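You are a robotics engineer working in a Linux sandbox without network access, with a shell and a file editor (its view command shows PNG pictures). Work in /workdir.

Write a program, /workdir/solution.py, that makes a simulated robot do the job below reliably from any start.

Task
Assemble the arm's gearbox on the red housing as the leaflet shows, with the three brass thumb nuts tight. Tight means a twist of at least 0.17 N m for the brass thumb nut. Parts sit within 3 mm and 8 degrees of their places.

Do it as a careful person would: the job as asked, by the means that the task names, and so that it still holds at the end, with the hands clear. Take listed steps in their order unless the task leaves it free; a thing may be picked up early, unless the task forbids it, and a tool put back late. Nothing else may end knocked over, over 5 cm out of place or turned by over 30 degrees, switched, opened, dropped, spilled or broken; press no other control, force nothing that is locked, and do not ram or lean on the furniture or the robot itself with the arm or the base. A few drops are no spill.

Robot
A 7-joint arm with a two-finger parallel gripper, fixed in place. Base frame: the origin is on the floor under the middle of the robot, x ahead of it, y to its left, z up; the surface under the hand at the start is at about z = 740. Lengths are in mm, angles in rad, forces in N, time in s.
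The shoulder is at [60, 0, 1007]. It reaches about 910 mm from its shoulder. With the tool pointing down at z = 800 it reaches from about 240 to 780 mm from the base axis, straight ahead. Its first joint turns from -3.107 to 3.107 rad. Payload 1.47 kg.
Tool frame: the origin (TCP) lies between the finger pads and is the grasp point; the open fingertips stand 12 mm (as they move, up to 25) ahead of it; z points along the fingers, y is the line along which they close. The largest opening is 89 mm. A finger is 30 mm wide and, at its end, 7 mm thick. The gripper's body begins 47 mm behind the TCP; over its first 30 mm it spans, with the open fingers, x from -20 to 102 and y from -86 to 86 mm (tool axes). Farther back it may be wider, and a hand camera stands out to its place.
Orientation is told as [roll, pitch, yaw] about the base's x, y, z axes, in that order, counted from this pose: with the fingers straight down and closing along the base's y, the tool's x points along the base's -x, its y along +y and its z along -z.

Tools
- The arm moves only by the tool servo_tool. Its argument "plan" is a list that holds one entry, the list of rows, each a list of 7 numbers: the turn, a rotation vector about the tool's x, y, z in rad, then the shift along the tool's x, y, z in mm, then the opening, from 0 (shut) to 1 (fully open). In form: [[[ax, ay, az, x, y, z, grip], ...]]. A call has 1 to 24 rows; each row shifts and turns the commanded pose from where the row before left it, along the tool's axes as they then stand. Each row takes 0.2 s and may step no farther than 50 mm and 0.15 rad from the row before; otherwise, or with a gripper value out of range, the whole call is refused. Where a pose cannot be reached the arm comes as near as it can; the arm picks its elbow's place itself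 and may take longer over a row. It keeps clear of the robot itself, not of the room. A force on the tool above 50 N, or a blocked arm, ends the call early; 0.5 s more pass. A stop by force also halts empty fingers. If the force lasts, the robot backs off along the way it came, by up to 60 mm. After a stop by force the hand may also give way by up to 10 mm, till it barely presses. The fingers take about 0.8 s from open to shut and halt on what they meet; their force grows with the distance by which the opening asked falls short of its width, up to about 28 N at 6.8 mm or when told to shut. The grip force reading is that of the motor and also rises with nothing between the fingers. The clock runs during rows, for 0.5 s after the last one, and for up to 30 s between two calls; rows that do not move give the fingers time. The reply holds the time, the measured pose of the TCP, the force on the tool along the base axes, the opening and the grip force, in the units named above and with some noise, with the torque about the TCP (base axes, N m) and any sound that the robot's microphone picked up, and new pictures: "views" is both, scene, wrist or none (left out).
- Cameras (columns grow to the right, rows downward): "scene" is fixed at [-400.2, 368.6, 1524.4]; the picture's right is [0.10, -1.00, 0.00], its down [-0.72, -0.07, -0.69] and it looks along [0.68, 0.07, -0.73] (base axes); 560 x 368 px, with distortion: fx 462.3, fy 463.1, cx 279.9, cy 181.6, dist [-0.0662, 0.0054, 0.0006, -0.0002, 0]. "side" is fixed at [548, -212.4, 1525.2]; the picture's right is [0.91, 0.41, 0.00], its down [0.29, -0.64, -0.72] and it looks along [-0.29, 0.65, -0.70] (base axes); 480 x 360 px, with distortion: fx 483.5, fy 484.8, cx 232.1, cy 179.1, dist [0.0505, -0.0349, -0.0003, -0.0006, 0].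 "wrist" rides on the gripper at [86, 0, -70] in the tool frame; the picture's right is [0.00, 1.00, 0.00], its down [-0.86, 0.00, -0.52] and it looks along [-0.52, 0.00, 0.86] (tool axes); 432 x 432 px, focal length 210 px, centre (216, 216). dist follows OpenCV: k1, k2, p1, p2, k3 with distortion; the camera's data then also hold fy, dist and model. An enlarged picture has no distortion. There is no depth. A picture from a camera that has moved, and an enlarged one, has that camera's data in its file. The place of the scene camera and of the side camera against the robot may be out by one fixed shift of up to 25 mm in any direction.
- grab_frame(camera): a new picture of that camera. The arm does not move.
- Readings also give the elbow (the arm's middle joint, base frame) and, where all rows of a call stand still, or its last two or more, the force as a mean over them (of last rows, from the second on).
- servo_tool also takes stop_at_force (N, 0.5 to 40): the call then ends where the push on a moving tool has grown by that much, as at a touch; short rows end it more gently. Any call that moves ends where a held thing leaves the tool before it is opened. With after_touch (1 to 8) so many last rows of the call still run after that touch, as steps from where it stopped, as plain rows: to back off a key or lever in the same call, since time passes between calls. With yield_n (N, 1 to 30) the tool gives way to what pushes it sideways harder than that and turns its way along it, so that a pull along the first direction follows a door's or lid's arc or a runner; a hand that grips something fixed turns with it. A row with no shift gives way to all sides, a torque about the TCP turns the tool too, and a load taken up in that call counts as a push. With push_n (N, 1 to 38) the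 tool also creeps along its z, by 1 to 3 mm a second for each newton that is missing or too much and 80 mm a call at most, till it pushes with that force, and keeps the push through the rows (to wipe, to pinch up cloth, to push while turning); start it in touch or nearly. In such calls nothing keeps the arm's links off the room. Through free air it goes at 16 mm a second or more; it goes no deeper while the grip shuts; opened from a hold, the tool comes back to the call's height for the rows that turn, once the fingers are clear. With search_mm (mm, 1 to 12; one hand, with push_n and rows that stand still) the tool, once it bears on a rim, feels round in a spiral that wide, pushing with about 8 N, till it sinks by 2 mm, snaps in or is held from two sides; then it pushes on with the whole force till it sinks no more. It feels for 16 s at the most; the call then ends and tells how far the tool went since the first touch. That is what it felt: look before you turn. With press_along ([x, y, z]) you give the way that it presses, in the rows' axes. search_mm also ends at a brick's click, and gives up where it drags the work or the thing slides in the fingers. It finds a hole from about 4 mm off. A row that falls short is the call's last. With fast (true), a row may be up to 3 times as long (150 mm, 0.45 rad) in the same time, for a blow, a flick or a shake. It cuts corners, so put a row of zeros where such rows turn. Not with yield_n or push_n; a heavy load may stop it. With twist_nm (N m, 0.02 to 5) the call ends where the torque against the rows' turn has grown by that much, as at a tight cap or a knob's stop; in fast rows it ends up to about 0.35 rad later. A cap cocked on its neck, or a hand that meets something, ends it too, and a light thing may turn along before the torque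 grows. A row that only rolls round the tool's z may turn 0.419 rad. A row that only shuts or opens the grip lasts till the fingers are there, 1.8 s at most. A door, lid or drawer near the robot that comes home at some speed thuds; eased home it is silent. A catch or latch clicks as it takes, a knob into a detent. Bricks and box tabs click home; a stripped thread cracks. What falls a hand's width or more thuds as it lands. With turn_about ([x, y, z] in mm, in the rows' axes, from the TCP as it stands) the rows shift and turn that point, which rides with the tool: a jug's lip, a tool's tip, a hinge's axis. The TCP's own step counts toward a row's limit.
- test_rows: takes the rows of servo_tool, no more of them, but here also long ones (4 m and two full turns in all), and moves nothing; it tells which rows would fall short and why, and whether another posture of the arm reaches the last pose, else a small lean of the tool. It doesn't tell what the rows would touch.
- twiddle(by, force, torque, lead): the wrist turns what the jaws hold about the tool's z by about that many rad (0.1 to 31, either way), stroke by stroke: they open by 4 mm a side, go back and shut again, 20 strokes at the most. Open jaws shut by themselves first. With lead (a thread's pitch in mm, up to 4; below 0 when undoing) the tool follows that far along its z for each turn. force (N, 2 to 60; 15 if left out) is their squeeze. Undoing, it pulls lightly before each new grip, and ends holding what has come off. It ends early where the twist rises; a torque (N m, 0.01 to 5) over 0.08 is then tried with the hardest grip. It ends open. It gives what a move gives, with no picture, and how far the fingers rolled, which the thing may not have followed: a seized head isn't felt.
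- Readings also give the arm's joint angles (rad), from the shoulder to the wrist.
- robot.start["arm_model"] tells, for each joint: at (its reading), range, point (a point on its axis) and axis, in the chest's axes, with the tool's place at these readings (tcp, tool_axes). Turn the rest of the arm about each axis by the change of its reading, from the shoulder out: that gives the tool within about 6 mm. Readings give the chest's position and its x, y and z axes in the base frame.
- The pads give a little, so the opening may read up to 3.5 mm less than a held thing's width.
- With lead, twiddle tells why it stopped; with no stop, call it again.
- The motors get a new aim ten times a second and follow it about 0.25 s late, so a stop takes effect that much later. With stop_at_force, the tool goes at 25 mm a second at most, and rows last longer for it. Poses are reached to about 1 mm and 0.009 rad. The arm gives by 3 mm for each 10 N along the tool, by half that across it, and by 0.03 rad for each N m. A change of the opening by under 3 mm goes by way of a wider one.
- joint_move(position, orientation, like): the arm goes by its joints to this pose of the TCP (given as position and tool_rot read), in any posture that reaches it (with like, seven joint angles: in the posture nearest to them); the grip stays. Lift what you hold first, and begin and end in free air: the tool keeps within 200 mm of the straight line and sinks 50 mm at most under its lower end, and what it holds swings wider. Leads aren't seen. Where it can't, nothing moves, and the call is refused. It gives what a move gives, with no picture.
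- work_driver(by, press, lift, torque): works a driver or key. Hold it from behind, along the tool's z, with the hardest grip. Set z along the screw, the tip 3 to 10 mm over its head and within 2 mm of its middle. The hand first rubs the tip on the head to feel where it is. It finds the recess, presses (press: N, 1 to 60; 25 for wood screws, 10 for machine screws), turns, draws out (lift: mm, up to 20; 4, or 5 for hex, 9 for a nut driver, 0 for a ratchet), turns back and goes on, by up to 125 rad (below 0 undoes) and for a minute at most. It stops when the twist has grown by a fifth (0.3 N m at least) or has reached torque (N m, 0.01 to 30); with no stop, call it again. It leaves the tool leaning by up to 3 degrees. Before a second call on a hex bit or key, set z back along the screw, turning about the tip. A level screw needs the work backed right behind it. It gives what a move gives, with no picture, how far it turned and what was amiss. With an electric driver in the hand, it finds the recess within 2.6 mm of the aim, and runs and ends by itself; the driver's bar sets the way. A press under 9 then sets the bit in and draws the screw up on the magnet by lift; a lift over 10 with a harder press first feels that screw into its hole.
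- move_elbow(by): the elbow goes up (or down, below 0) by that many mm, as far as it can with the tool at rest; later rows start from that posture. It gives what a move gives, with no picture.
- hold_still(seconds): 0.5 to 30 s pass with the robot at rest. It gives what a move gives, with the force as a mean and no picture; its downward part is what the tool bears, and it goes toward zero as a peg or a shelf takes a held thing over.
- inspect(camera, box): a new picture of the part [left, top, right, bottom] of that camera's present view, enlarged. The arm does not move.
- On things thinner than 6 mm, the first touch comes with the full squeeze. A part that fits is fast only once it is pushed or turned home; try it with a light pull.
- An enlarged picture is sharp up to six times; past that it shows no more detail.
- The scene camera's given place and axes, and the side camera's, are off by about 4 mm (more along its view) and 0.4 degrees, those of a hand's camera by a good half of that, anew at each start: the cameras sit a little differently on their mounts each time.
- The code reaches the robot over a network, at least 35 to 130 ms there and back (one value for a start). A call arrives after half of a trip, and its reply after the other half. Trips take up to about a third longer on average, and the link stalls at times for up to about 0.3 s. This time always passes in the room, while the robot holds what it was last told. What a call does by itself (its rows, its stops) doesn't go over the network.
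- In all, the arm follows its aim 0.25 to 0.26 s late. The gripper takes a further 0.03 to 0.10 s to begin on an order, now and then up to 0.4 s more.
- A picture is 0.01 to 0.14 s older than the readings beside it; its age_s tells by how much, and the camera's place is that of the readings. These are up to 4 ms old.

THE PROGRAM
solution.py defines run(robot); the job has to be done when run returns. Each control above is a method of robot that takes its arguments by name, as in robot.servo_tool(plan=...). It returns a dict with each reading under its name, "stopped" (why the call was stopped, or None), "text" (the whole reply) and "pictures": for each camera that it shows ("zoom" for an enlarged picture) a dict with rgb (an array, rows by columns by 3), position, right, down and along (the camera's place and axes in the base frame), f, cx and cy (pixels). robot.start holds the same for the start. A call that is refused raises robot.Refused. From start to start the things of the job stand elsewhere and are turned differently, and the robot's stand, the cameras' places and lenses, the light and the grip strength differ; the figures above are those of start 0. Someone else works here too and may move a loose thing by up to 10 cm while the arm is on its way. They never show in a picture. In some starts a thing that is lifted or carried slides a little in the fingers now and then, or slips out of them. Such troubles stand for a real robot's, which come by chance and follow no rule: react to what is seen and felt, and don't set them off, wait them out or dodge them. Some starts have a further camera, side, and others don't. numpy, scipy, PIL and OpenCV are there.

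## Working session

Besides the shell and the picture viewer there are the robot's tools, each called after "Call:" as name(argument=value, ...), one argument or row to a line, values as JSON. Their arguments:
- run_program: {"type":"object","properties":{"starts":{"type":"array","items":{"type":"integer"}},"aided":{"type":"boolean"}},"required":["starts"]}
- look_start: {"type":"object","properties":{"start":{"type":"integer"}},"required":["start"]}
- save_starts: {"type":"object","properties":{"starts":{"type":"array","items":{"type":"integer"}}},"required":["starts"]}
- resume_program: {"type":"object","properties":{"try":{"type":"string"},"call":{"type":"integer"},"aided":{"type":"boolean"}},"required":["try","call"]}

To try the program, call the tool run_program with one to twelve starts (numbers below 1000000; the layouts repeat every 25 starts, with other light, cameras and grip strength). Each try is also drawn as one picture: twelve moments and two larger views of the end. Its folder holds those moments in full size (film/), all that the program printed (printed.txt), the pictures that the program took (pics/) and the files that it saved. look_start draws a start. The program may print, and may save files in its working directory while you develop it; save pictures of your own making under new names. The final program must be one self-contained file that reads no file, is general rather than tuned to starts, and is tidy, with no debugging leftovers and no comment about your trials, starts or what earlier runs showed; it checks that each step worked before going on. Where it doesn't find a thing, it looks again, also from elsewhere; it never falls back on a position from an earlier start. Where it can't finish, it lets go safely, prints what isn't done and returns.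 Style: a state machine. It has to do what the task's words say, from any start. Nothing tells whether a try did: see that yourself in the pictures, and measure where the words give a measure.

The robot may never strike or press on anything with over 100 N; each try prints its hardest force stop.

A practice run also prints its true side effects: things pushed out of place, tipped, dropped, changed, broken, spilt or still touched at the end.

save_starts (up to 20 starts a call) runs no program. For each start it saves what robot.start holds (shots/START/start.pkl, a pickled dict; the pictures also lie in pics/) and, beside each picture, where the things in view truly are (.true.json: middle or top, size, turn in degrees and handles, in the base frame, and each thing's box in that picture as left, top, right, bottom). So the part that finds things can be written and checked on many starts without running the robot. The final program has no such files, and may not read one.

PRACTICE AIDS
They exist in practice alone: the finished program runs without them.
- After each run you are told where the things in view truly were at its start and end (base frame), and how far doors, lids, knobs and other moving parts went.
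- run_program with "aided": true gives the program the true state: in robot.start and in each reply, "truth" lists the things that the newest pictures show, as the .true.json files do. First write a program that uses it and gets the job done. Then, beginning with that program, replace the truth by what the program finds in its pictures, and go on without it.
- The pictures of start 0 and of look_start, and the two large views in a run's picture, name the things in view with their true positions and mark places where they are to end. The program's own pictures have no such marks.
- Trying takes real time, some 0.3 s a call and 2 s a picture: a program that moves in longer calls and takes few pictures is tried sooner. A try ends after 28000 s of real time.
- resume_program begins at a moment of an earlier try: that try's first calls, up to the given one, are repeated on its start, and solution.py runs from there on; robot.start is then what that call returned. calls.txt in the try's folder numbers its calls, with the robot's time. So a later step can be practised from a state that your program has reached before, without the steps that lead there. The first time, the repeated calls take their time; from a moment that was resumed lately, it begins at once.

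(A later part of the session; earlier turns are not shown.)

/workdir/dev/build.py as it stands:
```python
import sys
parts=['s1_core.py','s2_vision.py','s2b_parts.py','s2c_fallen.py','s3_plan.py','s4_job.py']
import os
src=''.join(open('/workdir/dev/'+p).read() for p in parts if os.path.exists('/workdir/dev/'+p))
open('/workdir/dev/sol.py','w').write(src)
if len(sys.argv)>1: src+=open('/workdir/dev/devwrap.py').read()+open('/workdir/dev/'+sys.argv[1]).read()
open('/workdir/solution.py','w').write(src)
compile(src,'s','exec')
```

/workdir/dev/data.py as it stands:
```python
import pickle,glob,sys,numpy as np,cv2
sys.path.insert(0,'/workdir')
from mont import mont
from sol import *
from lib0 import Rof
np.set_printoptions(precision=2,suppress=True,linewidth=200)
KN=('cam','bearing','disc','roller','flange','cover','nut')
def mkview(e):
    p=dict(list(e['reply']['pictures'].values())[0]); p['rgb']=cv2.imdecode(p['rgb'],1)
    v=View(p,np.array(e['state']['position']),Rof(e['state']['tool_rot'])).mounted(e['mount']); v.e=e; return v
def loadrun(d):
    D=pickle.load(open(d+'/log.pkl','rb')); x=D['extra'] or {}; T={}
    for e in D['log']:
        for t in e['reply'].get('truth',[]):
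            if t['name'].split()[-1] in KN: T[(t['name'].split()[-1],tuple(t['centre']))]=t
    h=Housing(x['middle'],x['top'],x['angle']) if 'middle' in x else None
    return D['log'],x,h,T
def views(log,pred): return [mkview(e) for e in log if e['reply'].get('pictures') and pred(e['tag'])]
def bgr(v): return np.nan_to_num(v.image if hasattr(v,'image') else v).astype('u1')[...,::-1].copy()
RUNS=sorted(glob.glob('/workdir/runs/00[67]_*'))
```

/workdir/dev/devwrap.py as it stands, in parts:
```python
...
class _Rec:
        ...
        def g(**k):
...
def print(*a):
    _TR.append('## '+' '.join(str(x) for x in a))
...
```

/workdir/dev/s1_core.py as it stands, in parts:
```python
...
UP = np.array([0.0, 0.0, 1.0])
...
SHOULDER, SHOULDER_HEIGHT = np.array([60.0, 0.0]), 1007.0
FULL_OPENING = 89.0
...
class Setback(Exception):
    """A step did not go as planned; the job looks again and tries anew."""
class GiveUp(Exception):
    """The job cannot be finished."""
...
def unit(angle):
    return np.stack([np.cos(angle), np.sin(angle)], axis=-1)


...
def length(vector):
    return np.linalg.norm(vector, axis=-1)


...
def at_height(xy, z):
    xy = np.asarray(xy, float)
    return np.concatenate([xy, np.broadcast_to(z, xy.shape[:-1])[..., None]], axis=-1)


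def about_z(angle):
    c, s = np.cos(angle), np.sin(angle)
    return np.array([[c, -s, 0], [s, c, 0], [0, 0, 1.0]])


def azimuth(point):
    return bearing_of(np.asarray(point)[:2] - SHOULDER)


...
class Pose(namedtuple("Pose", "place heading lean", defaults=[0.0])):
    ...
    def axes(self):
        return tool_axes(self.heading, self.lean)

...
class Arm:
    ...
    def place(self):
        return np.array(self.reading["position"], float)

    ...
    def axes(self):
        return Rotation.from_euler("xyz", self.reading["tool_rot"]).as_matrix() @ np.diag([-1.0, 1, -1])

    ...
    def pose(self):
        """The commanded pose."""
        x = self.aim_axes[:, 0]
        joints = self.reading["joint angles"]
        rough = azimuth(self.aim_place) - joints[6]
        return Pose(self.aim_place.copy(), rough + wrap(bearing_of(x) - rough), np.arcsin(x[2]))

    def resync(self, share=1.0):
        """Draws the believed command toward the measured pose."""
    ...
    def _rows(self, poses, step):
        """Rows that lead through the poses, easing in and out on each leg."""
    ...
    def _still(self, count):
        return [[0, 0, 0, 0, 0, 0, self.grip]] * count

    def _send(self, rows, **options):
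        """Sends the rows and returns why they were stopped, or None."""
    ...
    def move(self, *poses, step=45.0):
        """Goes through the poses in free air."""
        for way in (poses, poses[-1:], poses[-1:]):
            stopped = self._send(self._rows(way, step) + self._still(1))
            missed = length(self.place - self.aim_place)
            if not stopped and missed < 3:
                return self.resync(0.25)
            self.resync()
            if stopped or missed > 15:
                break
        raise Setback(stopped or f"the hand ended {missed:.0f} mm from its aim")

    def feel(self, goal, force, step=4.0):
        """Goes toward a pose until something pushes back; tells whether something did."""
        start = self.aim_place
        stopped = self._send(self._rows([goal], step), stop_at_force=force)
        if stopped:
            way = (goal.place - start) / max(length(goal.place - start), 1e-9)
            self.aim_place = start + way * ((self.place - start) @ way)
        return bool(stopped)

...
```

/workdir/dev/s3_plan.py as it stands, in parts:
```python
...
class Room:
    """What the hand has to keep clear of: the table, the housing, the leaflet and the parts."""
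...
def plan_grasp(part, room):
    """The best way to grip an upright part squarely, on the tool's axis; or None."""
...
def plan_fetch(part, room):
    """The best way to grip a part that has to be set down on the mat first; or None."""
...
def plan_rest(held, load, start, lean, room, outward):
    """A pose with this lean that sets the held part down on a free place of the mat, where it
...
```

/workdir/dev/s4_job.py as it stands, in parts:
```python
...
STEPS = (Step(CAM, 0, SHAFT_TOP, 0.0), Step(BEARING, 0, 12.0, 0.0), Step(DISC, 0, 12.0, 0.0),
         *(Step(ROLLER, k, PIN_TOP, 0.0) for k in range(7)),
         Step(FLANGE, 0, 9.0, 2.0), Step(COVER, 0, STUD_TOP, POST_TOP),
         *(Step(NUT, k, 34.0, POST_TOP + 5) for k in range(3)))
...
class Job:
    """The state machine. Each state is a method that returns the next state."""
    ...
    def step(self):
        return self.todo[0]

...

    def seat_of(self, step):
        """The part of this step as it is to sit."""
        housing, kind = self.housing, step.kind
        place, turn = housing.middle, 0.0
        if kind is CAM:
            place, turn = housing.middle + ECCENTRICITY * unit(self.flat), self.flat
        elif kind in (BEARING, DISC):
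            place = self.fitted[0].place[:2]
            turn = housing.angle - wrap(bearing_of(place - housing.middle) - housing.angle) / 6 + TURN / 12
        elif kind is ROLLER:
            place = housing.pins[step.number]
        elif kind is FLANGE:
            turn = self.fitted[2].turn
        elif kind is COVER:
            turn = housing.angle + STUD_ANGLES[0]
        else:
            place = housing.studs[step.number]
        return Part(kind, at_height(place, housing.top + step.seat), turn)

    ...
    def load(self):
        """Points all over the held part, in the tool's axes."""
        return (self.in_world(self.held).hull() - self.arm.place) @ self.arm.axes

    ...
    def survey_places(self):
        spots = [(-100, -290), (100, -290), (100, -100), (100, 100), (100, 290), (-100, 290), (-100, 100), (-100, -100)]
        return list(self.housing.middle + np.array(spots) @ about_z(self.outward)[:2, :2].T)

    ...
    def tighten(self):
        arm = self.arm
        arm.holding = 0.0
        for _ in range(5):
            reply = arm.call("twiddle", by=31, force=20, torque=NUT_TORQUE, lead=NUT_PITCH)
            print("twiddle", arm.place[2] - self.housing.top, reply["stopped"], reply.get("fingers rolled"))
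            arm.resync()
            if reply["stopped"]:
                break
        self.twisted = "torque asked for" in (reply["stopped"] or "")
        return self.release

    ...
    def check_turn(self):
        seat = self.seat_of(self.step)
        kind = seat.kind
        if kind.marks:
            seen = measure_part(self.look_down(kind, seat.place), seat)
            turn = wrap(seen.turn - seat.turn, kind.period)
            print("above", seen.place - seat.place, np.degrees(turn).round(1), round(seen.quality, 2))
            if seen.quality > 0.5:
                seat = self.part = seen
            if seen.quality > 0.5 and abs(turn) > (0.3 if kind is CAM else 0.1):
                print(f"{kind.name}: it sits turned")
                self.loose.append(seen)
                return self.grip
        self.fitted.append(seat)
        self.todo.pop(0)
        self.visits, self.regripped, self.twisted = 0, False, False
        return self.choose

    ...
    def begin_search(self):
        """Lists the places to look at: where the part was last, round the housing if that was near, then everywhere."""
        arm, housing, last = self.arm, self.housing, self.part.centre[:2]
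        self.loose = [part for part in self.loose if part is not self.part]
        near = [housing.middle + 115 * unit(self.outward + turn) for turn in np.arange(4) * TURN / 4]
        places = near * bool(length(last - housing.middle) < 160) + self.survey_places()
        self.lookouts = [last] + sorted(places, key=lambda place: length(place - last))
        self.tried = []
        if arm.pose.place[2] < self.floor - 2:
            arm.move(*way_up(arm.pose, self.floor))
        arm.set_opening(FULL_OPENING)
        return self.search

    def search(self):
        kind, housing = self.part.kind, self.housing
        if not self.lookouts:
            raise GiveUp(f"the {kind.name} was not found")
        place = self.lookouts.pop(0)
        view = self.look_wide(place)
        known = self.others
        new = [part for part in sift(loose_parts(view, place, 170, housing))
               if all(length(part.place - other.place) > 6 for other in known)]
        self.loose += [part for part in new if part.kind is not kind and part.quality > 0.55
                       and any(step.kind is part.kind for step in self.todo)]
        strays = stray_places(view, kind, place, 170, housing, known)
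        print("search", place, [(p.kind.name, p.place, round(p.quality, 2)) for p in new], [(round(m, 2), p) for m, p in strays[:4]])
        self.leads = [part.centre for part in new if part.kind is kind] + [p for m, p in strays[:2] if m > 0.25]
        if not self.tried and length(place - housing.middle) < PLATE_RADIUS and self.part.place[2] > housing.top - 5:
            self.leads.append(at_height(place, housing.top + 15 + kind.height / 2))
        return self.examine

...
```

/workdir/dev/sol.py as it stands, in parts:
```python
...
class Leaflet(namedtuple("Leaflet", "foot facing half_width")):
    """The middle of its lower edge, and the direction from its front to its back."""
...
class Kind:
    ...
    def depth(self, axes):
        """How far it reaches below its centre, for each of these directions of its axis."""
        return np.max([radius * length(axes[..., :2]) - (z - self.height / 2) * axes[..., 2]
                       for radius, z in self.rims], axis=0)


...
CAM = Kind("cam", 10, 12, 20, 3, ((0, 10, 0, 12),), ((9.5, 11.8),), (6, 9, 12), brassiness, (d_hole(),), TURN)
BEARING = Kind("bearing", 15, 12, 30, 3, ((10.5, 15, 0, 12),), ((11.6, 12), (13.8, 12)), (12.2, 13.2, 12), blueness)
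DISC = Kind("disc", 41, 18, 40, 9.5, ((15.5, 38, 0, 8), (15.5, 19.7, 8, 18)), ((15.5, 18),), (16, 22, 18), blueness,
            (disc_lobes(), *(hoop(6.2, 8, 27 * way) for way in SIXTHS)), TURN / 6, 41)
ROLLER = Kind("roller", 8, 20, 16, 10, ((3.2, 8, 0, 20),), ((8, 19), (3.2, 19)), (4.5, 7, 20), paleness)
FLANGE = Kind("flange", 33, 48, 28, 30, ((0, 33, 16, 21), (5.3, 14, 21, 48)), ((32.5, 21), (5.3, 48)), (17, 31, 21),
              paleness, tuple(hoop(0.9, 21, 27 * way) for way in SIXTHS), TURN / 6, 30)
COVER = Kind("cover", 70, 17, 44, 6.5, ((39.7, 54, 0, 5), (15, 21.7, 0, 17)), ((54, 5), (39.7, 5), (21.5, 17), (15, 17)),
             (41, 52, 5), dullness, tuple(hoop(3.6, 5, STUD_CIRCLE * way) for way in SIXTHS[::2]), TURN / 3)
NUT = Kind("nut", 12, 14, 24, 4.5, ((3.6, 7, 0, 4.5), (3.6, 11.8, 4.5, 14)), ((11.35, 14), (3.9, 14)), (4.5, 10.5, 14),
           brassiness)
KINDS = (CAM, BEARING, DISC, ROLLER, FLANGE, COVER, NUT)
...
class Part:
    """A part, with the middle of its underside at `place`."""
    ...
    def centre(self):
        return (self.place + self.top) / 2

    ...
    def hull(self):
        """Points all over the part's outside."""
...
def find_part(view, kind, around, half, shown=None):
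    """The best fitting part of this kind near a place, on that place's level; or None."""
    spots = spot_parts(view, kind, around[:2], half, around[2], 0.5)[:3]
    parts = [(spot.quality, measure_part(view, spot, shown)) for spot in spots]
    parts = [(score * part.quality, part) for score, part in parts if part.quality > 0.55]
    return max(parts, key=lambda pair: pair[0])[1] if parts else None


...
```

```bash
cd /workdir/dev && python3 - <<'E'
s=open('s1_core.py').read()
a=s.index('        for way in (poses, poses[-1:], poses[-1:]):'); b=s.index('    def feel(')
s=s[:a]+'''        for way, tolerance in ((poses, 3), (poses[-1:], 6)):
            stopped = self._send(self._rows(way, step) + self._still(1))
            missed = length(self.place - self.aim_place)
            if stopped or missed > 15:
                break
            self.resync(0.25 if missed < 3 else 1.0)
            if missed < tolerance:
                return
        raise Setback(stopped or f"the hand ended {missed:.0f} mm from its aim")

'''+s[b:]
open('s1_core.py','w').write(s)
s=open('s4_job.py').read()
s=s.replace('''            arm.resync()
            if reply["stopped"]:''','''            arm.resync()
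            arm.grip = arm.width / FULL_OPENING
            if reply["stopped"]:''')
s=s.replace('''    def seat_of(self, step):''','''    def missing(self, kind):
        """Whether fewer parts of a kind are known to lie about than are still to be fitted."""
        return sum(part.kind is kind for part in self.loose) < sum(step.kind is kind for step in self.todo)

    def seat_of(self, step):''')
s=s.replace("+ self.survey_places()\n        self.lookouts","+ self.survey_places() * self.missing(self.part.kind)\n        self.lookouts")
s=s.replace('''        if not self.lookouts:
            raise GiveUp(f"the {kind.name} was not found")
''','''        if not self.lookouts and self.missing(kind):
            raise GiveUp(f"the {kind.name} was not found")
        if not self.lookouts:
            return self.choose
''')
s=s.replace("(0.3 if kind is CAM else 0.1)","{CAM: 0.3, DISC: 0.07}.get(kind, 0.11)")
open('s4_job.py','w').write(s)
E
python3 build.py; cat > t3.py <<'E'
from data import *
import time
K={k.name:k for k in KINDS}
def show(p,room,x,h):
    t0=time.time(); g=plan_fetch(p,room)
    if g is None: return (p.kind.name,'NONE',int(length(p.centre[:2]-h.middle)),int(length(p.place[:2]-SHOULDER)),round(time.time()-t0))
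    A=g.pose.axes; held=Part(p.kind,(p.place-g.pose.place)@A,0,0,np.array(p.axis)@A); load=(p.hull()-g.pose.place)@A
    r=plan_rest(held,load,g.pose,g.rest_lean,room,x['outward'])
    drop=r and round(r.place[2]+(load@r.axes[2]).min()-h.table,1)
    return (p.kind.name,'lean',g.pose.lean,round(g.rest_lean,2),'c',held.centre.round(1).tolist(),'w',round(g.width),g.opening,'turn',round(g.pose.heading-azimuth(p.place),1),'d',int(length(p.centre[:2]-h.middle)),int(length(p.place[:2]-SHOULDER)),'drop',drop,'tilt',r and round(np.arccos(min(1,(r.axes@held.axis)[2])),2),round(time.time()-t0))
if __name__=='__main__':
 for d in RUNS:
  log,x,h,T=loadrun(d); P=[Part(K[k],at_height(c[:2],h.table),np.radians(t['yaw']-30)) for (k,c),t in T.items()]
  L=[t for e in log for t in e['reply'].get('truth',[]) if t['name']=='leaflet'][0]; f=np.radians(L['yaw']+90)
  leaf=Leaflet(at_height(L['centre'][:2]-96.5*unit(f),740),f,210)
  for p in P:
    if p.kind is COVER:
      v=views(log,lambda t:t=='look cover')[0]; q=find_part(v,COVER,p.place,12); p.place,p.turn=q.place,q.turn
  job=Job.__new__(Job); job.housing=h; job.fitted=[]; job.flat=x['flat']; job.todo=list(STEPS)
  for kind in KINDS:
    for p in [p for p in P if p.kind is kind]:
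      P.remove(p); room=Room(h,leaf,P+job.fitted)
      if plan_grasp(p,room) is None: print(d[-2:],*show(p,room,x,h))
      job.fitted.append(job.seat_of(job.todo.pop(0)))
 room=Room(h,leaf,[]); c=at_height(h.middle+[-60,200],h.table)
 for k,tilt in ((ROLLER,90),(NUT,180),(NUT,90),(NUT,42),(CAM,90),(BEARING,90),(FLANGE,126),(DISC,180)):
    a=np.array([np.sin(np.radians(tilt)),0,np.cos(np.radians(tilt))])@about_z(0.7); print(tilt,*show(Part(k,c+k.depth(a)*UP-a*k.height/2,0,1,a),room,x,h))
E
python3 t3.py
```

```text
25 bearing lean 0.65 0.65 c [-12.0, 0.0, 22.8] w 30 43 turn 0.0 d 333 824 drop 0.0 tilt 0.0 1
26 roller lean 0.0 0.0 c [12.0, 0.0, 20.0] w 16 29 turn -0.4 d 87 453 drop 0.0 tilt 0.0 7
26 nut lean 0.0 0.0 c [-12.0, 0.0, 21.2] w 24 37 turn -2.8 d 82 436 drop 0.0 tilt 0.0 9
27 roller lean 0.15 0.15 c [-0.0, 0.0, 20.0] w 16 29 turn 0.0 d 314 745 drop 0.0 tilt 0.0 0
27 nut lean 0.35 0.35 c [-12.8, -0.0, 21.1] w 24 37 turn 0.0 d 282 779 drop 0.0 tilt 0.0 1
28 roller lean 0.15 0.15 c [3.0, 0.0, 20.0] w 16 29 turn 0.0 d 211 755 drop 0.0 tilt 0.0 0
28 nut lean 0.0 0.0 c [3.0, -0.0, 21.2] w 24 37 turn 0.0 d 220 715 drop 0.0 tilt 0.0 1
28 nut lean 0.5 0.5 c [-10.1, 0.0, 22.0] w 24 37 turn 0.0 d 348 794 drop 0.0 tilt 0.0 1
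29 roller lean 0.0 0.0 c [9.0, 0.0, 20.0] w 16 29 turn -0.8 d 92 489 drop 0.0 tilt 0.0 5
29 roller lean 0.25 0.25 c [-0.0, -0.0, 21.0] w 16 29 turn 0.2 d 280 775 drop 0.0 tilt 0.0 1
29 nut lean 0.0 0.0 c [-6.0, -0.0, 21.2] w 24 37 turn 0.8 d 86 580 drop 0.0 tilt 0.0 1
29 nut lean 0.0 0.0 c [-9.0, -0.0, 21.2] w 24 37 turn 0.0 d 89 610 drop 0.0 tilt 0.0 7
30 cam lean 0.35 0.35 c [-12.0, -0.0, 22.0] w 20 33 turn 0.6 d 133 775 drop 0.0 tilt 0.0 1
30 bearing lean 0.5 0.5 c [-12.0, -0.0, 21.8] w 30 43 turn 0.0 d 265 817 drop 0.0 tilt 0.0 1
30 roller lean 0.0 0.0 c [3.0, 0.0, 20.0] w 16 29 turn 0.0 d 134 716 drop 0.0 tilt 0.0 0
30 nut lean 0.35 0.35 c [-12.8, -0.0, 21.1] w 24 37 turn 0.0 d 316 773 drop 0.0 tilt 0.0 1
30 nut lean 0.95 0.95 c [-10.8, -0.0, 22.3] w 24 37 turn 0.0 d 233 836 drop 0.0 tilt 0.0 1
32 roller lean 0.15 0.15 c [-0.0, 0.0, 20.0] w 16 29 turn 0.0 d 284 737 drop 0.0 tilt 0.0 1
32 roller lean 0.0 0.0 c [6.0, 0.0, 20.0] w 16 29 turn -0.2 d 88 467 drop 0.0 tilt 0.0 1
32 nut lean 0.25 0.25 c [-9.6, 0.0, 21.2] w 24 37 turn 0.0 d 273 765 drop 0.0 tilt 0.0 1
34 roller lean 0.15 0.15 c [-0.0, 0.0, 20.0] w 16 29 turn 0.0 d 145 737 drop 0.0 tilt 0.0 0
34 nut lean 0.15 0.15 c [-6.3, 0.0, 21.2] w 24 37 turn 0.0 d 173 733 drop 0.0 tilt 0.0 1
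34 nut lean 0.95 0.95 c [-10.8, -0.0, 22.3] w 24 37 turn 0.0 d 323 827 drop 0.0 tilt 0.0 1
36 nut lean 0.0 0.0 c [-12.0, -0.0, 21.2] w 24 37 turn -2.8 d 83 291 drop 0.0 tilt 0.0 8
90 roller lean -0.25 1.1 c [-6.0, -0.0, 24.0] w 16 29 turn -1.4 d 208 395 drop 0.0 tilt 0.22 0
180 nut lean 0.0 1.1 c [-6.0, 0.0, 19.8] w 24 37 turn 0.0 d 208 396 drop 0.0 tilt 2.04 2
90 nut lean -0.35 1.1 c [-8.1, 0.0, 22.8] w 24 37 turn -1.4 d 208 395 drop 1.3 tilt 0.12 1
42 nut lean 0.0 0.72 c [-10.5, -0.3, 21.7] w 24 37 turn -1.2 d 208 395 drop 0.0 tilt 0.13 0
90 cam lean -0.15 1.1 c [-9.0, 0.0, 22.0] w 20 33 turn -1.4 d 208 395 drop 0.0 tilt 0.32 0
90 bearing lean -0.35 1.1 c [-9.0, 0.0, 21.8] w 30 43 turn -1.4 d 208 395 drop 0.9 tilt 0.12 0
126 flange lean -0.65 1.1 c [5.5, 0.1, 14.4] w 66 79 turn -1.4 d 208 393 drop 0.0 tilt 0.45 4
180 disc lean -0.65 1.1 c [12.0, 0.0, 15.2] w 76 89.0 turn 0.0 d 208 396 drop 0.0 tilt 1.39 1
```

```bash
cd /workdir/dev && wc -l s*.py d2.py devwrap.py build.py && cat s1_core.py
```

```text
   248 s1_core.py
   259 s2_vision.py
   247 s2b_parts.py
   119 s2c_fallen.py
   240 s3_plan.py
   535 s4_job.py
  1648 sol.py
    31 d2.py
    33 devwrap.py
     8 build.py
  3368 total
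"""Assembles the joint gearbox on the red housing, in the leaflet's order.

The hand camera is calibrated on the housing and the table is surveyed. Each part is then
measured from close by, gripped, checked in the hand, eased into place under a force guard
and checked again in a picture. Lengths are in mm, angles in rad, forces in N.
"""
from collections import namedtuple
from copy import copy
from dataclasses import dataclass
from itertools import product

import cv2
import numpy as np
from scipy.ndimage import gaussian_filter1d
from scipy.optimize import least_squares
from scipy.spatial.transform import Rotation

TURN = 2 * np.pi
UP = np.array([0.0, 0.0, 1.0])

# The robot.
SHOULDER, SHOULDER_HEIGHT = np.array([60.0, 0.0]), 1007.0
FULL_OPENING = 89.0
ROLL_RANGE = 2.9
CAMERA_PLACE = np.array([85.6, 0.0, -70.5])
CAMERA_AXES = Rotation.from_matrix([[0, -0.8561, -0.5168], [1, 0, 0], [0, -0.5168, 0.8561]]).as_matrix()
CAMERA_FOCAL, CAMERA_SIZE = 210.1, 432

# The housing. Heights count from the top of its red plate.
TABLE_GUESS, PLATE_HEIGHT, PLATE_RADIUS, FOOT_HALF_SIDE = 740.0, 58.0, 70.0, 55.0
PIN_CIRCLE, PIN_TOP, SHAFT_TOP = 46.0, 22.0, 24.0
STUD_CIRCLE, POST_TOP, STUD_TOP = 61.0, 23.0, 40.0
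PIN_ANGLES = np.arange(7) * TURN / 7
STUD_ANGLES = np.radians([90.0, 210.0, 330.0])
ECCENTRICITY = 3.0

# The leaflet stands behind the housing, on a card that leans back.
LEAFLET_HALF_WIDTH, LEAFLET_HEIGHT, LEAFLET_SLOPE = 210.0, 265.0, 0.364


class Setback(Exception):
    """A step did not go as planned; the job looks again and tries anew."""


class GiveUp(Exception):
    """The job cannot be finished."""


def wrap(angle, period=TURN):
    return (angle + period / 2) % period - period / 2


def unit(angle):
    return np.stack([np.cos(angle), np.sin(angle)], axis=-1)


def bearing_of(vector):
    return np.arctan2(vector[..., 1], vector[..., 0])


def length(vector):
    return np.linalg.norm(vector, axis=-1)


def normalised(vector):
    return vector / (length(vector)[..., None] + 1e-9)


def at_height(xy, z):
    xy = np.asarray(xy, float)
    return np.concatenate([xy, np.broadcast_to(z, xy.shape[:-1])[..., None]], axis=-1)


def about_z(angle):
    c, s = np.cos(angle), np.sin(angle)
    return np.array([[c, -s, 0], [s, c, 0], [0, 0, 1.0]])


def azimuth(point):
    return bearing_of(np.asarray(point)[:2] - SHOULDER)


def tool_axes(heading, lean=0.0):
    """Tool axes with the camera side toward `heading`; `lean` points the fingers that way too."""
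    c, s = np.cos(lean), np.sin(lean)
    return about_z(heading) @ np.array([[c, 0, s], [0, -1.0, 0], [s, 0, -c]])


def fingertip(opening):
    """How far the fingertips stand ahead of the TCP."""
    return float(np.interp(opening, [0, 27, 44, 65, 89], [25.0, 25.0, 23.7, 19.8, 12.0]))


class Pose(namedtuple("Pose", "place heading lean", defaults=[0.0])):
    """A pose of the TCP. The heading is not wrapped: it counts on as the wrist rolls."""

    @property
    def axes(self):
        return tool_axes(self.heading, self.lean)

    def shifted(self, step):
        return self._replace(place=self.place + step)

    def at(self, z):
        return self._replace(place=at_height(self.place[:2], z))

    def reach_margin(self):
        """How much farther out or in the arm could go; negative where it cannot come."""
        if abs(self.heading - azimuth(self.place)) > ROLL_RANGE:
            return -1000.0
        along = self.axes[:, 2]
        flange = self.place - 247 * along - at_height(SHOULDER, SHOULDER_HEIGHT)
        stretch = np.hypot(flange @ along, length(np.cross(flange, along)) - 76)
        return min(641 - stretch, stretch - 150)


class Arm:
    """Moves the tool through absolute poses and keeps track of the commanded one."""

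    def __init__(self, robot):
        self.robot = robot
        self.reading = robot.start
        self.grip = min(1.0, self.width / FULL_OPENING)
        self.holding = 0.0   # the opening that the held part gives
        self.resync()

    @property
    def place(self):
        return np.array(self.reading["position"], float)

    @property
    def axes(self):
        return Rotation.from_euler("xyz", self.reading["tool_rot"]).as_matrix() @ np.diag([-1.0, 1, -1])

    @property
    def width(self):
        return self.reading["grip_width"]

    @property
    def force(self):
        return np.array(self.reading["wrist_force"], float)

    @property
    def pose(self):
        """The commanded pose."""
        x = self.aim_axes[:, 0]
        joints = self.reading["joint angles"]
        rough = azimuth(self.aim_place) - joints[6]
        return Pose(self.aim_place.copy(), rough + wrap(bearing_of(x) - rough), np.arcsin(x[2]))

    def resync(self, share=1.0):
        """Draws the believed command toward the measured pose."""
        if share == 1.0:
            self.aim_place, self.aim_axes = self.place, self.axes
            return
        self.aim_place = self.aim_place + share * (self.place - self.aim_place)
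        error = Rotation.from_matrix(self.aim_axes.T @ self.axes).as_rotvec()
        self.aim_axes = self.aim_axes @ Rotation.from_rotvec(share * error).as_matrix()

    def call(self, tool, **arguments):
        reply = getattr(self.robot, tool)(**arguments)
        if "position" in reply:
            self.reading = reply
        return reply

    def _rows(self, poses, step):
        """Rows that lead through the poses, easing in and out on each leg."""
        rows, here = [], self.pose
        for goal in poses:
            span = max(length(goal.place - here.place) / step,
                       np.hypot(goal.heading - here.heading, goal.lean - here.lean) / 0.13)
            count = max(1, int(np.ceil(span)))
            shares = np.ones(1) if span < 0.3 else np.r_[0.5, np.ones(count), 0.5]
            for s in np.cumsum(shares) / shares.sum():
                place = here.place + s * (goal.place - here.place)
                axes = tool_axes(here.heading + s * (goal.heading - here.heading),
                                 here.lean + s * (goal.lean - here.lean))
                turn = Rotation.from_matrix(self.aim_axes.T @ axes).as_rotvec()
                turn *= min(1.0, 0.149 / max(length(turn), 1e-9))
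                rows.append([*turn, *(self.aim_axes.T @ (place - self.aim_place)), self.grip])
                self.aim_place = place
                self.aim_axes = self.aim_axes @ Rotation.from_rotvec(turn).as_matrix()
            here = goal
        return rows

    def _still(self, count):
        return [[0, 0, 0, 0, 0, 0, self.grip]] * count

    def _send(self, rows, **options):
        """Sends the rows and returns why they were stopped, or None."""
        for first in range(0, len(rows), 24):
            plan = [[[float(value) for value in row] for row in rows[first:first + 24]]]
            stopped = self.call("servo_tool", plan=plan, **options)["stopped"]
            if self.holding and ("left the tool" in (stopped or "") or self.width < self.holding - 3.5):
                self.holding = 0.0
                raise Setback("it slipped out of the fingers")
            if stopped:
                return stopped
        return None

    def move(self, *poses, step=45.0):
        """Goes through the poses in free air."""
        for way, tolerance in ((poses, 3), (poses[-1:], 6)):
            stopped = self._send(self._rows(way, step) + self._still(1))
            missed = length(self.place - self.aim_place)
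            if stopped or missed > 15:
                break
            self.resync(0.25 if missed < 3 else 1.0)
            if missed < tolerance:
                return
        raise Setback(stopped or f"the hand ended {missed:.0f} mm from its aim")

    def feel(self, goal, force, step=4.0):
        """Goes toward a pose until something pushes back; tells whether something did."""
        start = self.aim_place
        stopped = self._send(self._rows([goal], step), stop_at_force=force)
        if stopped:
            way = (goal.place - start) / max(length(goal.place - start), 1e-9)
            self.aim_place = start + way * ((self.place - start) @ way)
        return bool(stopped)

    def press(self, force, rows=5, **options):
        """Pushes along the fingers with a steady force."""
        self._send(self._still(rows), push_n=force, **options)
        self.resync()

    def set_opening(self, width):
        self.grip, self.holding = float(np.clip(width / FULL_OPENING, 0, 1)), 0.0
        self._send(self._still(1))

    def shut(self):
        self.set_opening(0)
        self.holding = self.width

    def tidy_elbow(self):
        """Brings the elbow back over the arm's plane where it has wandered off."""
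        joints = list(self.reading["joint angles"])
        if abs(joints[2]) < 0.6:
            return
        pose = self.pose
        like = [azimuth(pose.place), joints[1], 0.0, joints[3], 0.0, joints[5],
                azimuth(pose.place) - pose.heading]
        try:
            self.call("joint_move", position=self.reading["position"],
                      orientation=self.reading["tool_rot"], like=[float(q) for q in like])
        except self.robot.Refused:
            return
        self.resync()
```

```bash
cd /workdir/dev && cat s2_vision.py
```

```text
# ---------------------------------------------------------------- pictures

class View:
    """A picture with its lens and the camera's place."""

    def __init__(self, picture, place=None, axes=None):
        self.image = picture["rgb"].astype(np.float32)
        self.focal = np.array([picture["f"], picture.get("fy", picture["f"])])
        self.centre = np.array([picture["cx"], picture["cy"]]) - 0.5
        self.distortion = picture.get("dist", [0.0, 0.0])[:2]
        self.tool_place, self.tool_axes = place, axes
        self.eye = np.array(picture["position"], float)
        self.axes = np.array([picture["right"], picture["down"], picture["along"]], float).T

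    def mounted(self, mount):
        """Places a hand camera's view from the tool's pose and the mount's six errors."""
        self.eye, self.axes = camera_pose(self.tool_place, self.tool_axes, mount)
        return self

    def pixels(self, points):
        local = (points - self.eye) @ self.axes
        flat = local[..., :2] / np.maximum(local[..., 2:], 1e-3)
        square = np.minimum((flat ** 2).sum(-1, keepdims=True), 2.0)
        k1, k2 = self.distortion
        return self.centre + self.focal * flat * (1 + k1 * square + k2 * square ** 2)

    def on_level(self, pixels, z):
        """Where the rays through these pixels meet the level z."""
        rays = at_height((pixels - self.centre) / self.focal, 1.0) @ self.axes.T
        return (self.eye + rays * ((z - self.eye[2]) / rays[..., 2])[..., None])[..., :2]

    def colours(self, points):
        """The colours seen at points in space; nan outside the picture."""
        where = np.clip(self.pixels(points), -9, 9999).astype(np.float32)
        grid = where.reshape(-1, where.shape[-2], 2)
        found = cv2.remap(self.image, grid, None, cv2.INTER_LINEAR, borderValue=(np.nan,) * 3)
        return found.reshape(points.shape)

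    def plan(self, middle, half, z, step):
        """The level z seen from straight above: the grid's places and their colours."""
        line = np.arange(-round(half / step), round(half / step) + 1) * step
        grid = np.stack(np.meshgrid(middle[0] + line, middle[1] + line), axis=-1)
        return grid, self.colours(at_height(grid, z))

    def edges(self, points, normals, reach, feature=None):
        """Along each normal, the place where the feature falls (or the colour changes) most
        steeply, and how steeply."""
        line, step = np.linspace(-reach, reach, 41, retstep=True)
        profile = self.colours(points[:, None] + line[:, None] * normals[:, None])
        values = feature(profile) if feature else np.sqrt(profile + 10) / 5
        slope = gaussian_filter1d(values, max(1.0, 0.12 / step), axis=1, order=1) / step
        fall = np.nan_to_num(-slope if feature else length(slope))
        best = np.clip(fall.argmax(axis=1), 1, 39)
        before, peak, after = (fall[np.arange(len(best)), best + k] for k in (-1, 0, 1))
        fine = np.clip(0.5 * (before - after) / np.minimum(before - 2 * peak + after, -1e-9), -1, 1)
        return line[best] + step * fine, np.where(np.isfinite(profile).all(axis=(1, 2)), peak, 0.0)


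def camera_pose(tool_place, axes, mount):
    return (tool_place + axes @ (CAMERA_PLACE + mount[:3]),
            axes @ CAMERA_AXES @ Rotation.from_rotvec(mount[3:]).as_matrix())


def redness(colour):
    r, g, b = np.moveaxis(colour, -1, 0)
    return np.clip((r - 1.4 * g - 0.6 * np.abs(g - b)) / (r + 25), 0, 1)


def greenness(colour):
    r, g, b = np.moveaxis(colour, -1, 0)
    return np.minimum(g - r, 2.5 * (g - b)) / (g + 15)


def greyness(colour):
    return colour.min(axis=-1) / (colour.max(axis=-1) + 10)


def steel_on_red(colour):
    return np.clip((colour[..., 1] / (colour[..., 0] + 8) - 0.4) / 0.3, 0, 1)


def ring(radius, z, count=60, middle=(0.0, 0.0)):
    """Points of a level circle and their outward normals."""
    way = unit(np.arange(count) * TURN / count)
    return at_height(middle + radius * way, z), at_height(way, 0.0)


def contrast(view, points, normals, width):
    """How much the colour changes across each edge, from 0 to 1."""
    sides = [np.log(view.colours(points + sign * width * normals) + 25) for sign in (1, -1)]
    change = np.nan_to_num(length(sides[0] - sides[1]))
    return change / (change + 0.3)


def band_mean(values, inner, outer, step):
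    """The mean of a plan's values over an annulus round every place."""
    line = np.arange(-np.ceil(outer / step), np.ceil(outer / step) + 1) * step
    distance = np.hypot(*np.meshgrid(line, line))
    kernel = ((distance >= inner) & (distance <= outer)).astype(np.float32)
    return cv2.filter2D(np.nan_to_num(values).astype(np.float32), -1, kernel / kernel.sum(),
                        borderType=cv2.BORDER_CONSTANT)


# ---------------------------------------------------------------- the housing

@dataclass
class Housing:
    middle: np.ndarray
    top: float
    angle: float = 0.0

    @property
    def table(self):
        return self.top - PLATE_HEIGHT

    @property
    def pins(self):
        return self.middle + PIN_CIRCLE * unit(self.angle + PIN_ANGLES)

    @property
    def studs(self):
        return self.middle + STUD_CIRCLE * unit(self.angle + STUD_ANGLES)

    def hides(self, eye, point):
        """Whether the plate, or what stands on it, lies between the eye and a point below it."""
        shares = (self.top + np.array([[0.0], [15.0], [30.0]]) - point[2]) / (eye[2] - point[2])
        return length((point + shares * (eye - point))[:, :2] - self.middle).min() < PLATE_RADIUS - 3


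def spot_plate(view, around, half):
    """The likeliest place of the red plate in a view, and how well it fits (up to 1)."""
    grid, colour = view.plan(around, half, TABLE_GUESS + PLATE_HEIGHT, 3.0)
    red = (np.nan_to_num(redness(colour)) > 0.25).astype(np.float32)
    score = band_mean(red, 0, PLATE_RADIUS, 3.0) - band_mean(red, PLATE_RADIUS + 3, PLATE_RADIUS + 25, 3.0)
    best = np.unravel_index(score.argmax(), score.shape)
    return grid[best], float(score[best])


def rim_pixels(view, housing, reach):
    """Pixels on the plate's upper edge, where that edge is its outline."""
    points, normals = ring(PLATE_RADIUS, housing.top, 90, housing.middle)
    shift, strength = view.edges(points, normals, reach, lambda c: c[..., 0] - c[..., 1])
    good = (((points - view.eye) * normals).sum(axis=1) > 5) & (strength > 0.3 * np.percentile(strength, 70))
    return view.pixels(points + shift[:, None] * normals)[good & (strength > 5)]


def pin_pixel(view, place, z):
    """The pixel in the middle of a pin's bright end, or None where it is not seen alone."""
    for _ in range(3):
        grid, colour = view.plan(place, 4.6, z, 0.2)
        weight = steel_on_red(colour) * (length(grid - place) < 4.6)
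        area = weight.sum() * 0.04
        if not area > 5:
            return None
        place = (grid * weight[..., None]).sum(axis=(0, 1)) / weight.sum()
    return view.pixels(at_height(place, z)) if 18 < area < 38 else None


def housing_angle(views, housing):
    """The housing's turn, from the seven pins and then from the three studs."""
    def seen(angles, radius, z, feature):
        points = at_height(housing.middle + radius * unit(angles), housing.top + z)
        return sum(np.nan_to_num(feature(view.colours(points))).sum(axis=1) for view in views)

    trials = np.radians(np.arange(0, 360 / 7, 0.25))
    score = sum(seen(trials[:, None] + PIN_ANGLES, PIN_CIRCLE + d, PIN_TOP - 1, steel_on_red) for d in (-2, 0, 2))
    trials = trials[gaussian_filter1d(score, 6, mode="wrap").argmax()] + PIN_ANGLES
    score = sum(seen(trials[:, None] + STUD_ANGLES, STUD_CIRCLE, z, greyness) for z in range(26, 41, 2))
    return trials[score.argmax()]


def calibrate(views, housing):
    """Fits the housing's pose and the camera's mount to several views of the bare housing."""
    def model(x):
        return Housing(x[:2], x[2], x[3]), x[4:]

    def misfit(x):
        housing, mount = model(x)
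        errors = [mount[:3] / 30, mount[3:] / 0.1, [(housing.table - TABLE_GUESS) / 10]]
        for view, rim, pins in observed:
            view.mounted(mount)
            errors.append(0.5 * (length(view.on_level(rim, housing.top) - housing.middle) - PLATE_RADIUS + 0.2))
            errors += [view.on_level(pixel, housing.top + PIN_TOP - 1) - housing.pins[k] for k, pixel in pins]
        return np.concatenate(errors)

    x = np.r_[housing.middle, housing.top, np.zeros(7)]
    for stage, reach in enumerate((10, 4, 2, 1.5)):
        housing, mount = model(x)
        views = [view.mounted(mount) for view in views]
        if stage == 2:
            x[3] = housing.angle = housing_angle(views, housing)
        observed = []
        for view in views:
            pins = [(k, pin_pixel(view, pin, housing.top + PIN_TOP - 1))
                    for k, pin in enumerate(housing.pins) if stage >= 2]
            observed.append((view, rim_pixels(view, housing, reach), [p for p in pins if p[1] is not None]))
        fit = least_squares(misfit, x, loss="soft_l1", f_scale=0.2, x_scale=[1, 1, 1, 0.01, 1, 1, 1, 0.01, 0.01, 0.01])
        x = fit.x
    pins_seen = sum(len(pins) for _, _, pins in observed)
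    if pins_seen < 3 * len(views) or np.median(np.abs(fit.fun)) > 0.25:
        raise Setback("the pictures do not fit the housing")
    return model(x)


def shaft_flat(view, housing):
    """The direction in which the flat of the drive shaft faces, and the misfit of its outline."""
    points, normals = ring(3.6, housing.top + SHAFT_TOP - 0.7, 120, housing.middle)
    shift, _ = view.edges(points, normals, 1.8, steel_on_red)
    outline = points[:, :2] + shift[:, None] * normals[:, :2] - housing.middle

    def misfit(x):
        local = outline - x[:2]
        return np.maximum(length(local) - 4.0, local @ unit(x[2]) - 3.0) - x[3]

    fits = [least_squares(misfit, [0, 0, angle, 0], loss="soft_l1", f_scale=0.05)
            for angle in np.arange(8) * TURN / 8]
    best = min(fits, key=lambda fit: fit.cost)
    return best.x[2], float(np.abs(best.fun).mean())


def mat_direction(view, housing):
    """The direction from the robot across the green mat."""
    grid, colour = view.plan(housing.middle, 330, housing.table, 3.0)
    green = (np.nan_to_num(greenness(colour)) > 0.12).astype(np.uint8)
    offsets = (grid - housing.middle)[cv2.morphologyEx(green, cv2.MORPH_OPEN, np.ones((3, 3), np.uint8)) > 0]
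    if len(offsets) < 3000:
        return azimuth(housing.middle)
    trials = azimuth(housing.middle) + np.radians(np.arange(-44, 45))
    return trials[np.ptp(np.percentile(offsets @ unit(trials).T, [1.5, 98.5], axis=0), axis=0).argmin()]


class Leaflet(namedtuple("Leaflet", "foot facing half_width")):
    """The middle of its lower edge, and the direction from its front to its back."""

    def gap(self, points):
        back, side, rise = np.moveaxis((points - self.foot) @ about_z(self.facing), -1, 0)
        return np.maximum.reduce([LEAFLET_SLOPE * rise - back, np.abs(side) - self.half_width, rise - LEAFLET_HEIGHT])


def find_leaflet(view, housing, outward):
    """Fits the leaflet's lower edge and sides to a view. Where it does not fit, the leaflet is
    taken to fill the whole space behind the mat."""
    across, up = np.linspace(-0.95, 0.95, 12) * LEAFLET_HALF_WIDTH, np.linspace(5, 90, 6)
    slant = np.array([LEAFLET_SLOPE, 0, 1])
    points = np.array([[0, y, 0] for y in across]
                      + [[0, y, 0] + z * slant for y in (-LEAFLET_HALF_WIDTH, LEAFLET_HALF_WIDTH) for z in up])
    normals = np.array([[1, 0, 0]] * 12 + [[0, 1, 0]] * 12)
    places = np.stack(np.meshgrid(np.arange(130, 290, 3.0), np.arange(-130, 131, 4.0), 0), axis=-1).reshape(-1, 3)
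    feet = at_height(housing.middle, housing.table) + places @ about_z(outward).T
    facings = outward + np.radians(np.arange(-14, 14.1, 1.0))
    scores = np.array([contrast(view, feet[:, None] + points @ about_z(facing).T, normals @ about_z(facing).T, 4.0)
                       .mean(axis=1) for facing in facings])
    facing, foot = np.unravel_index(scores.argmax(), scores.shape)
    print("leaflet", places[foot], np.degrees(facings[facing] - outward), scores.max())
    if scores.max() < 0.3:
        return Leaflet(at_height(housing.middle + 150 * unit(outward), housing.table), outward, 280.0)
    return Leaflet(feet[foot], facings[facing], LEAFLET_HALF_WIDTH)
```

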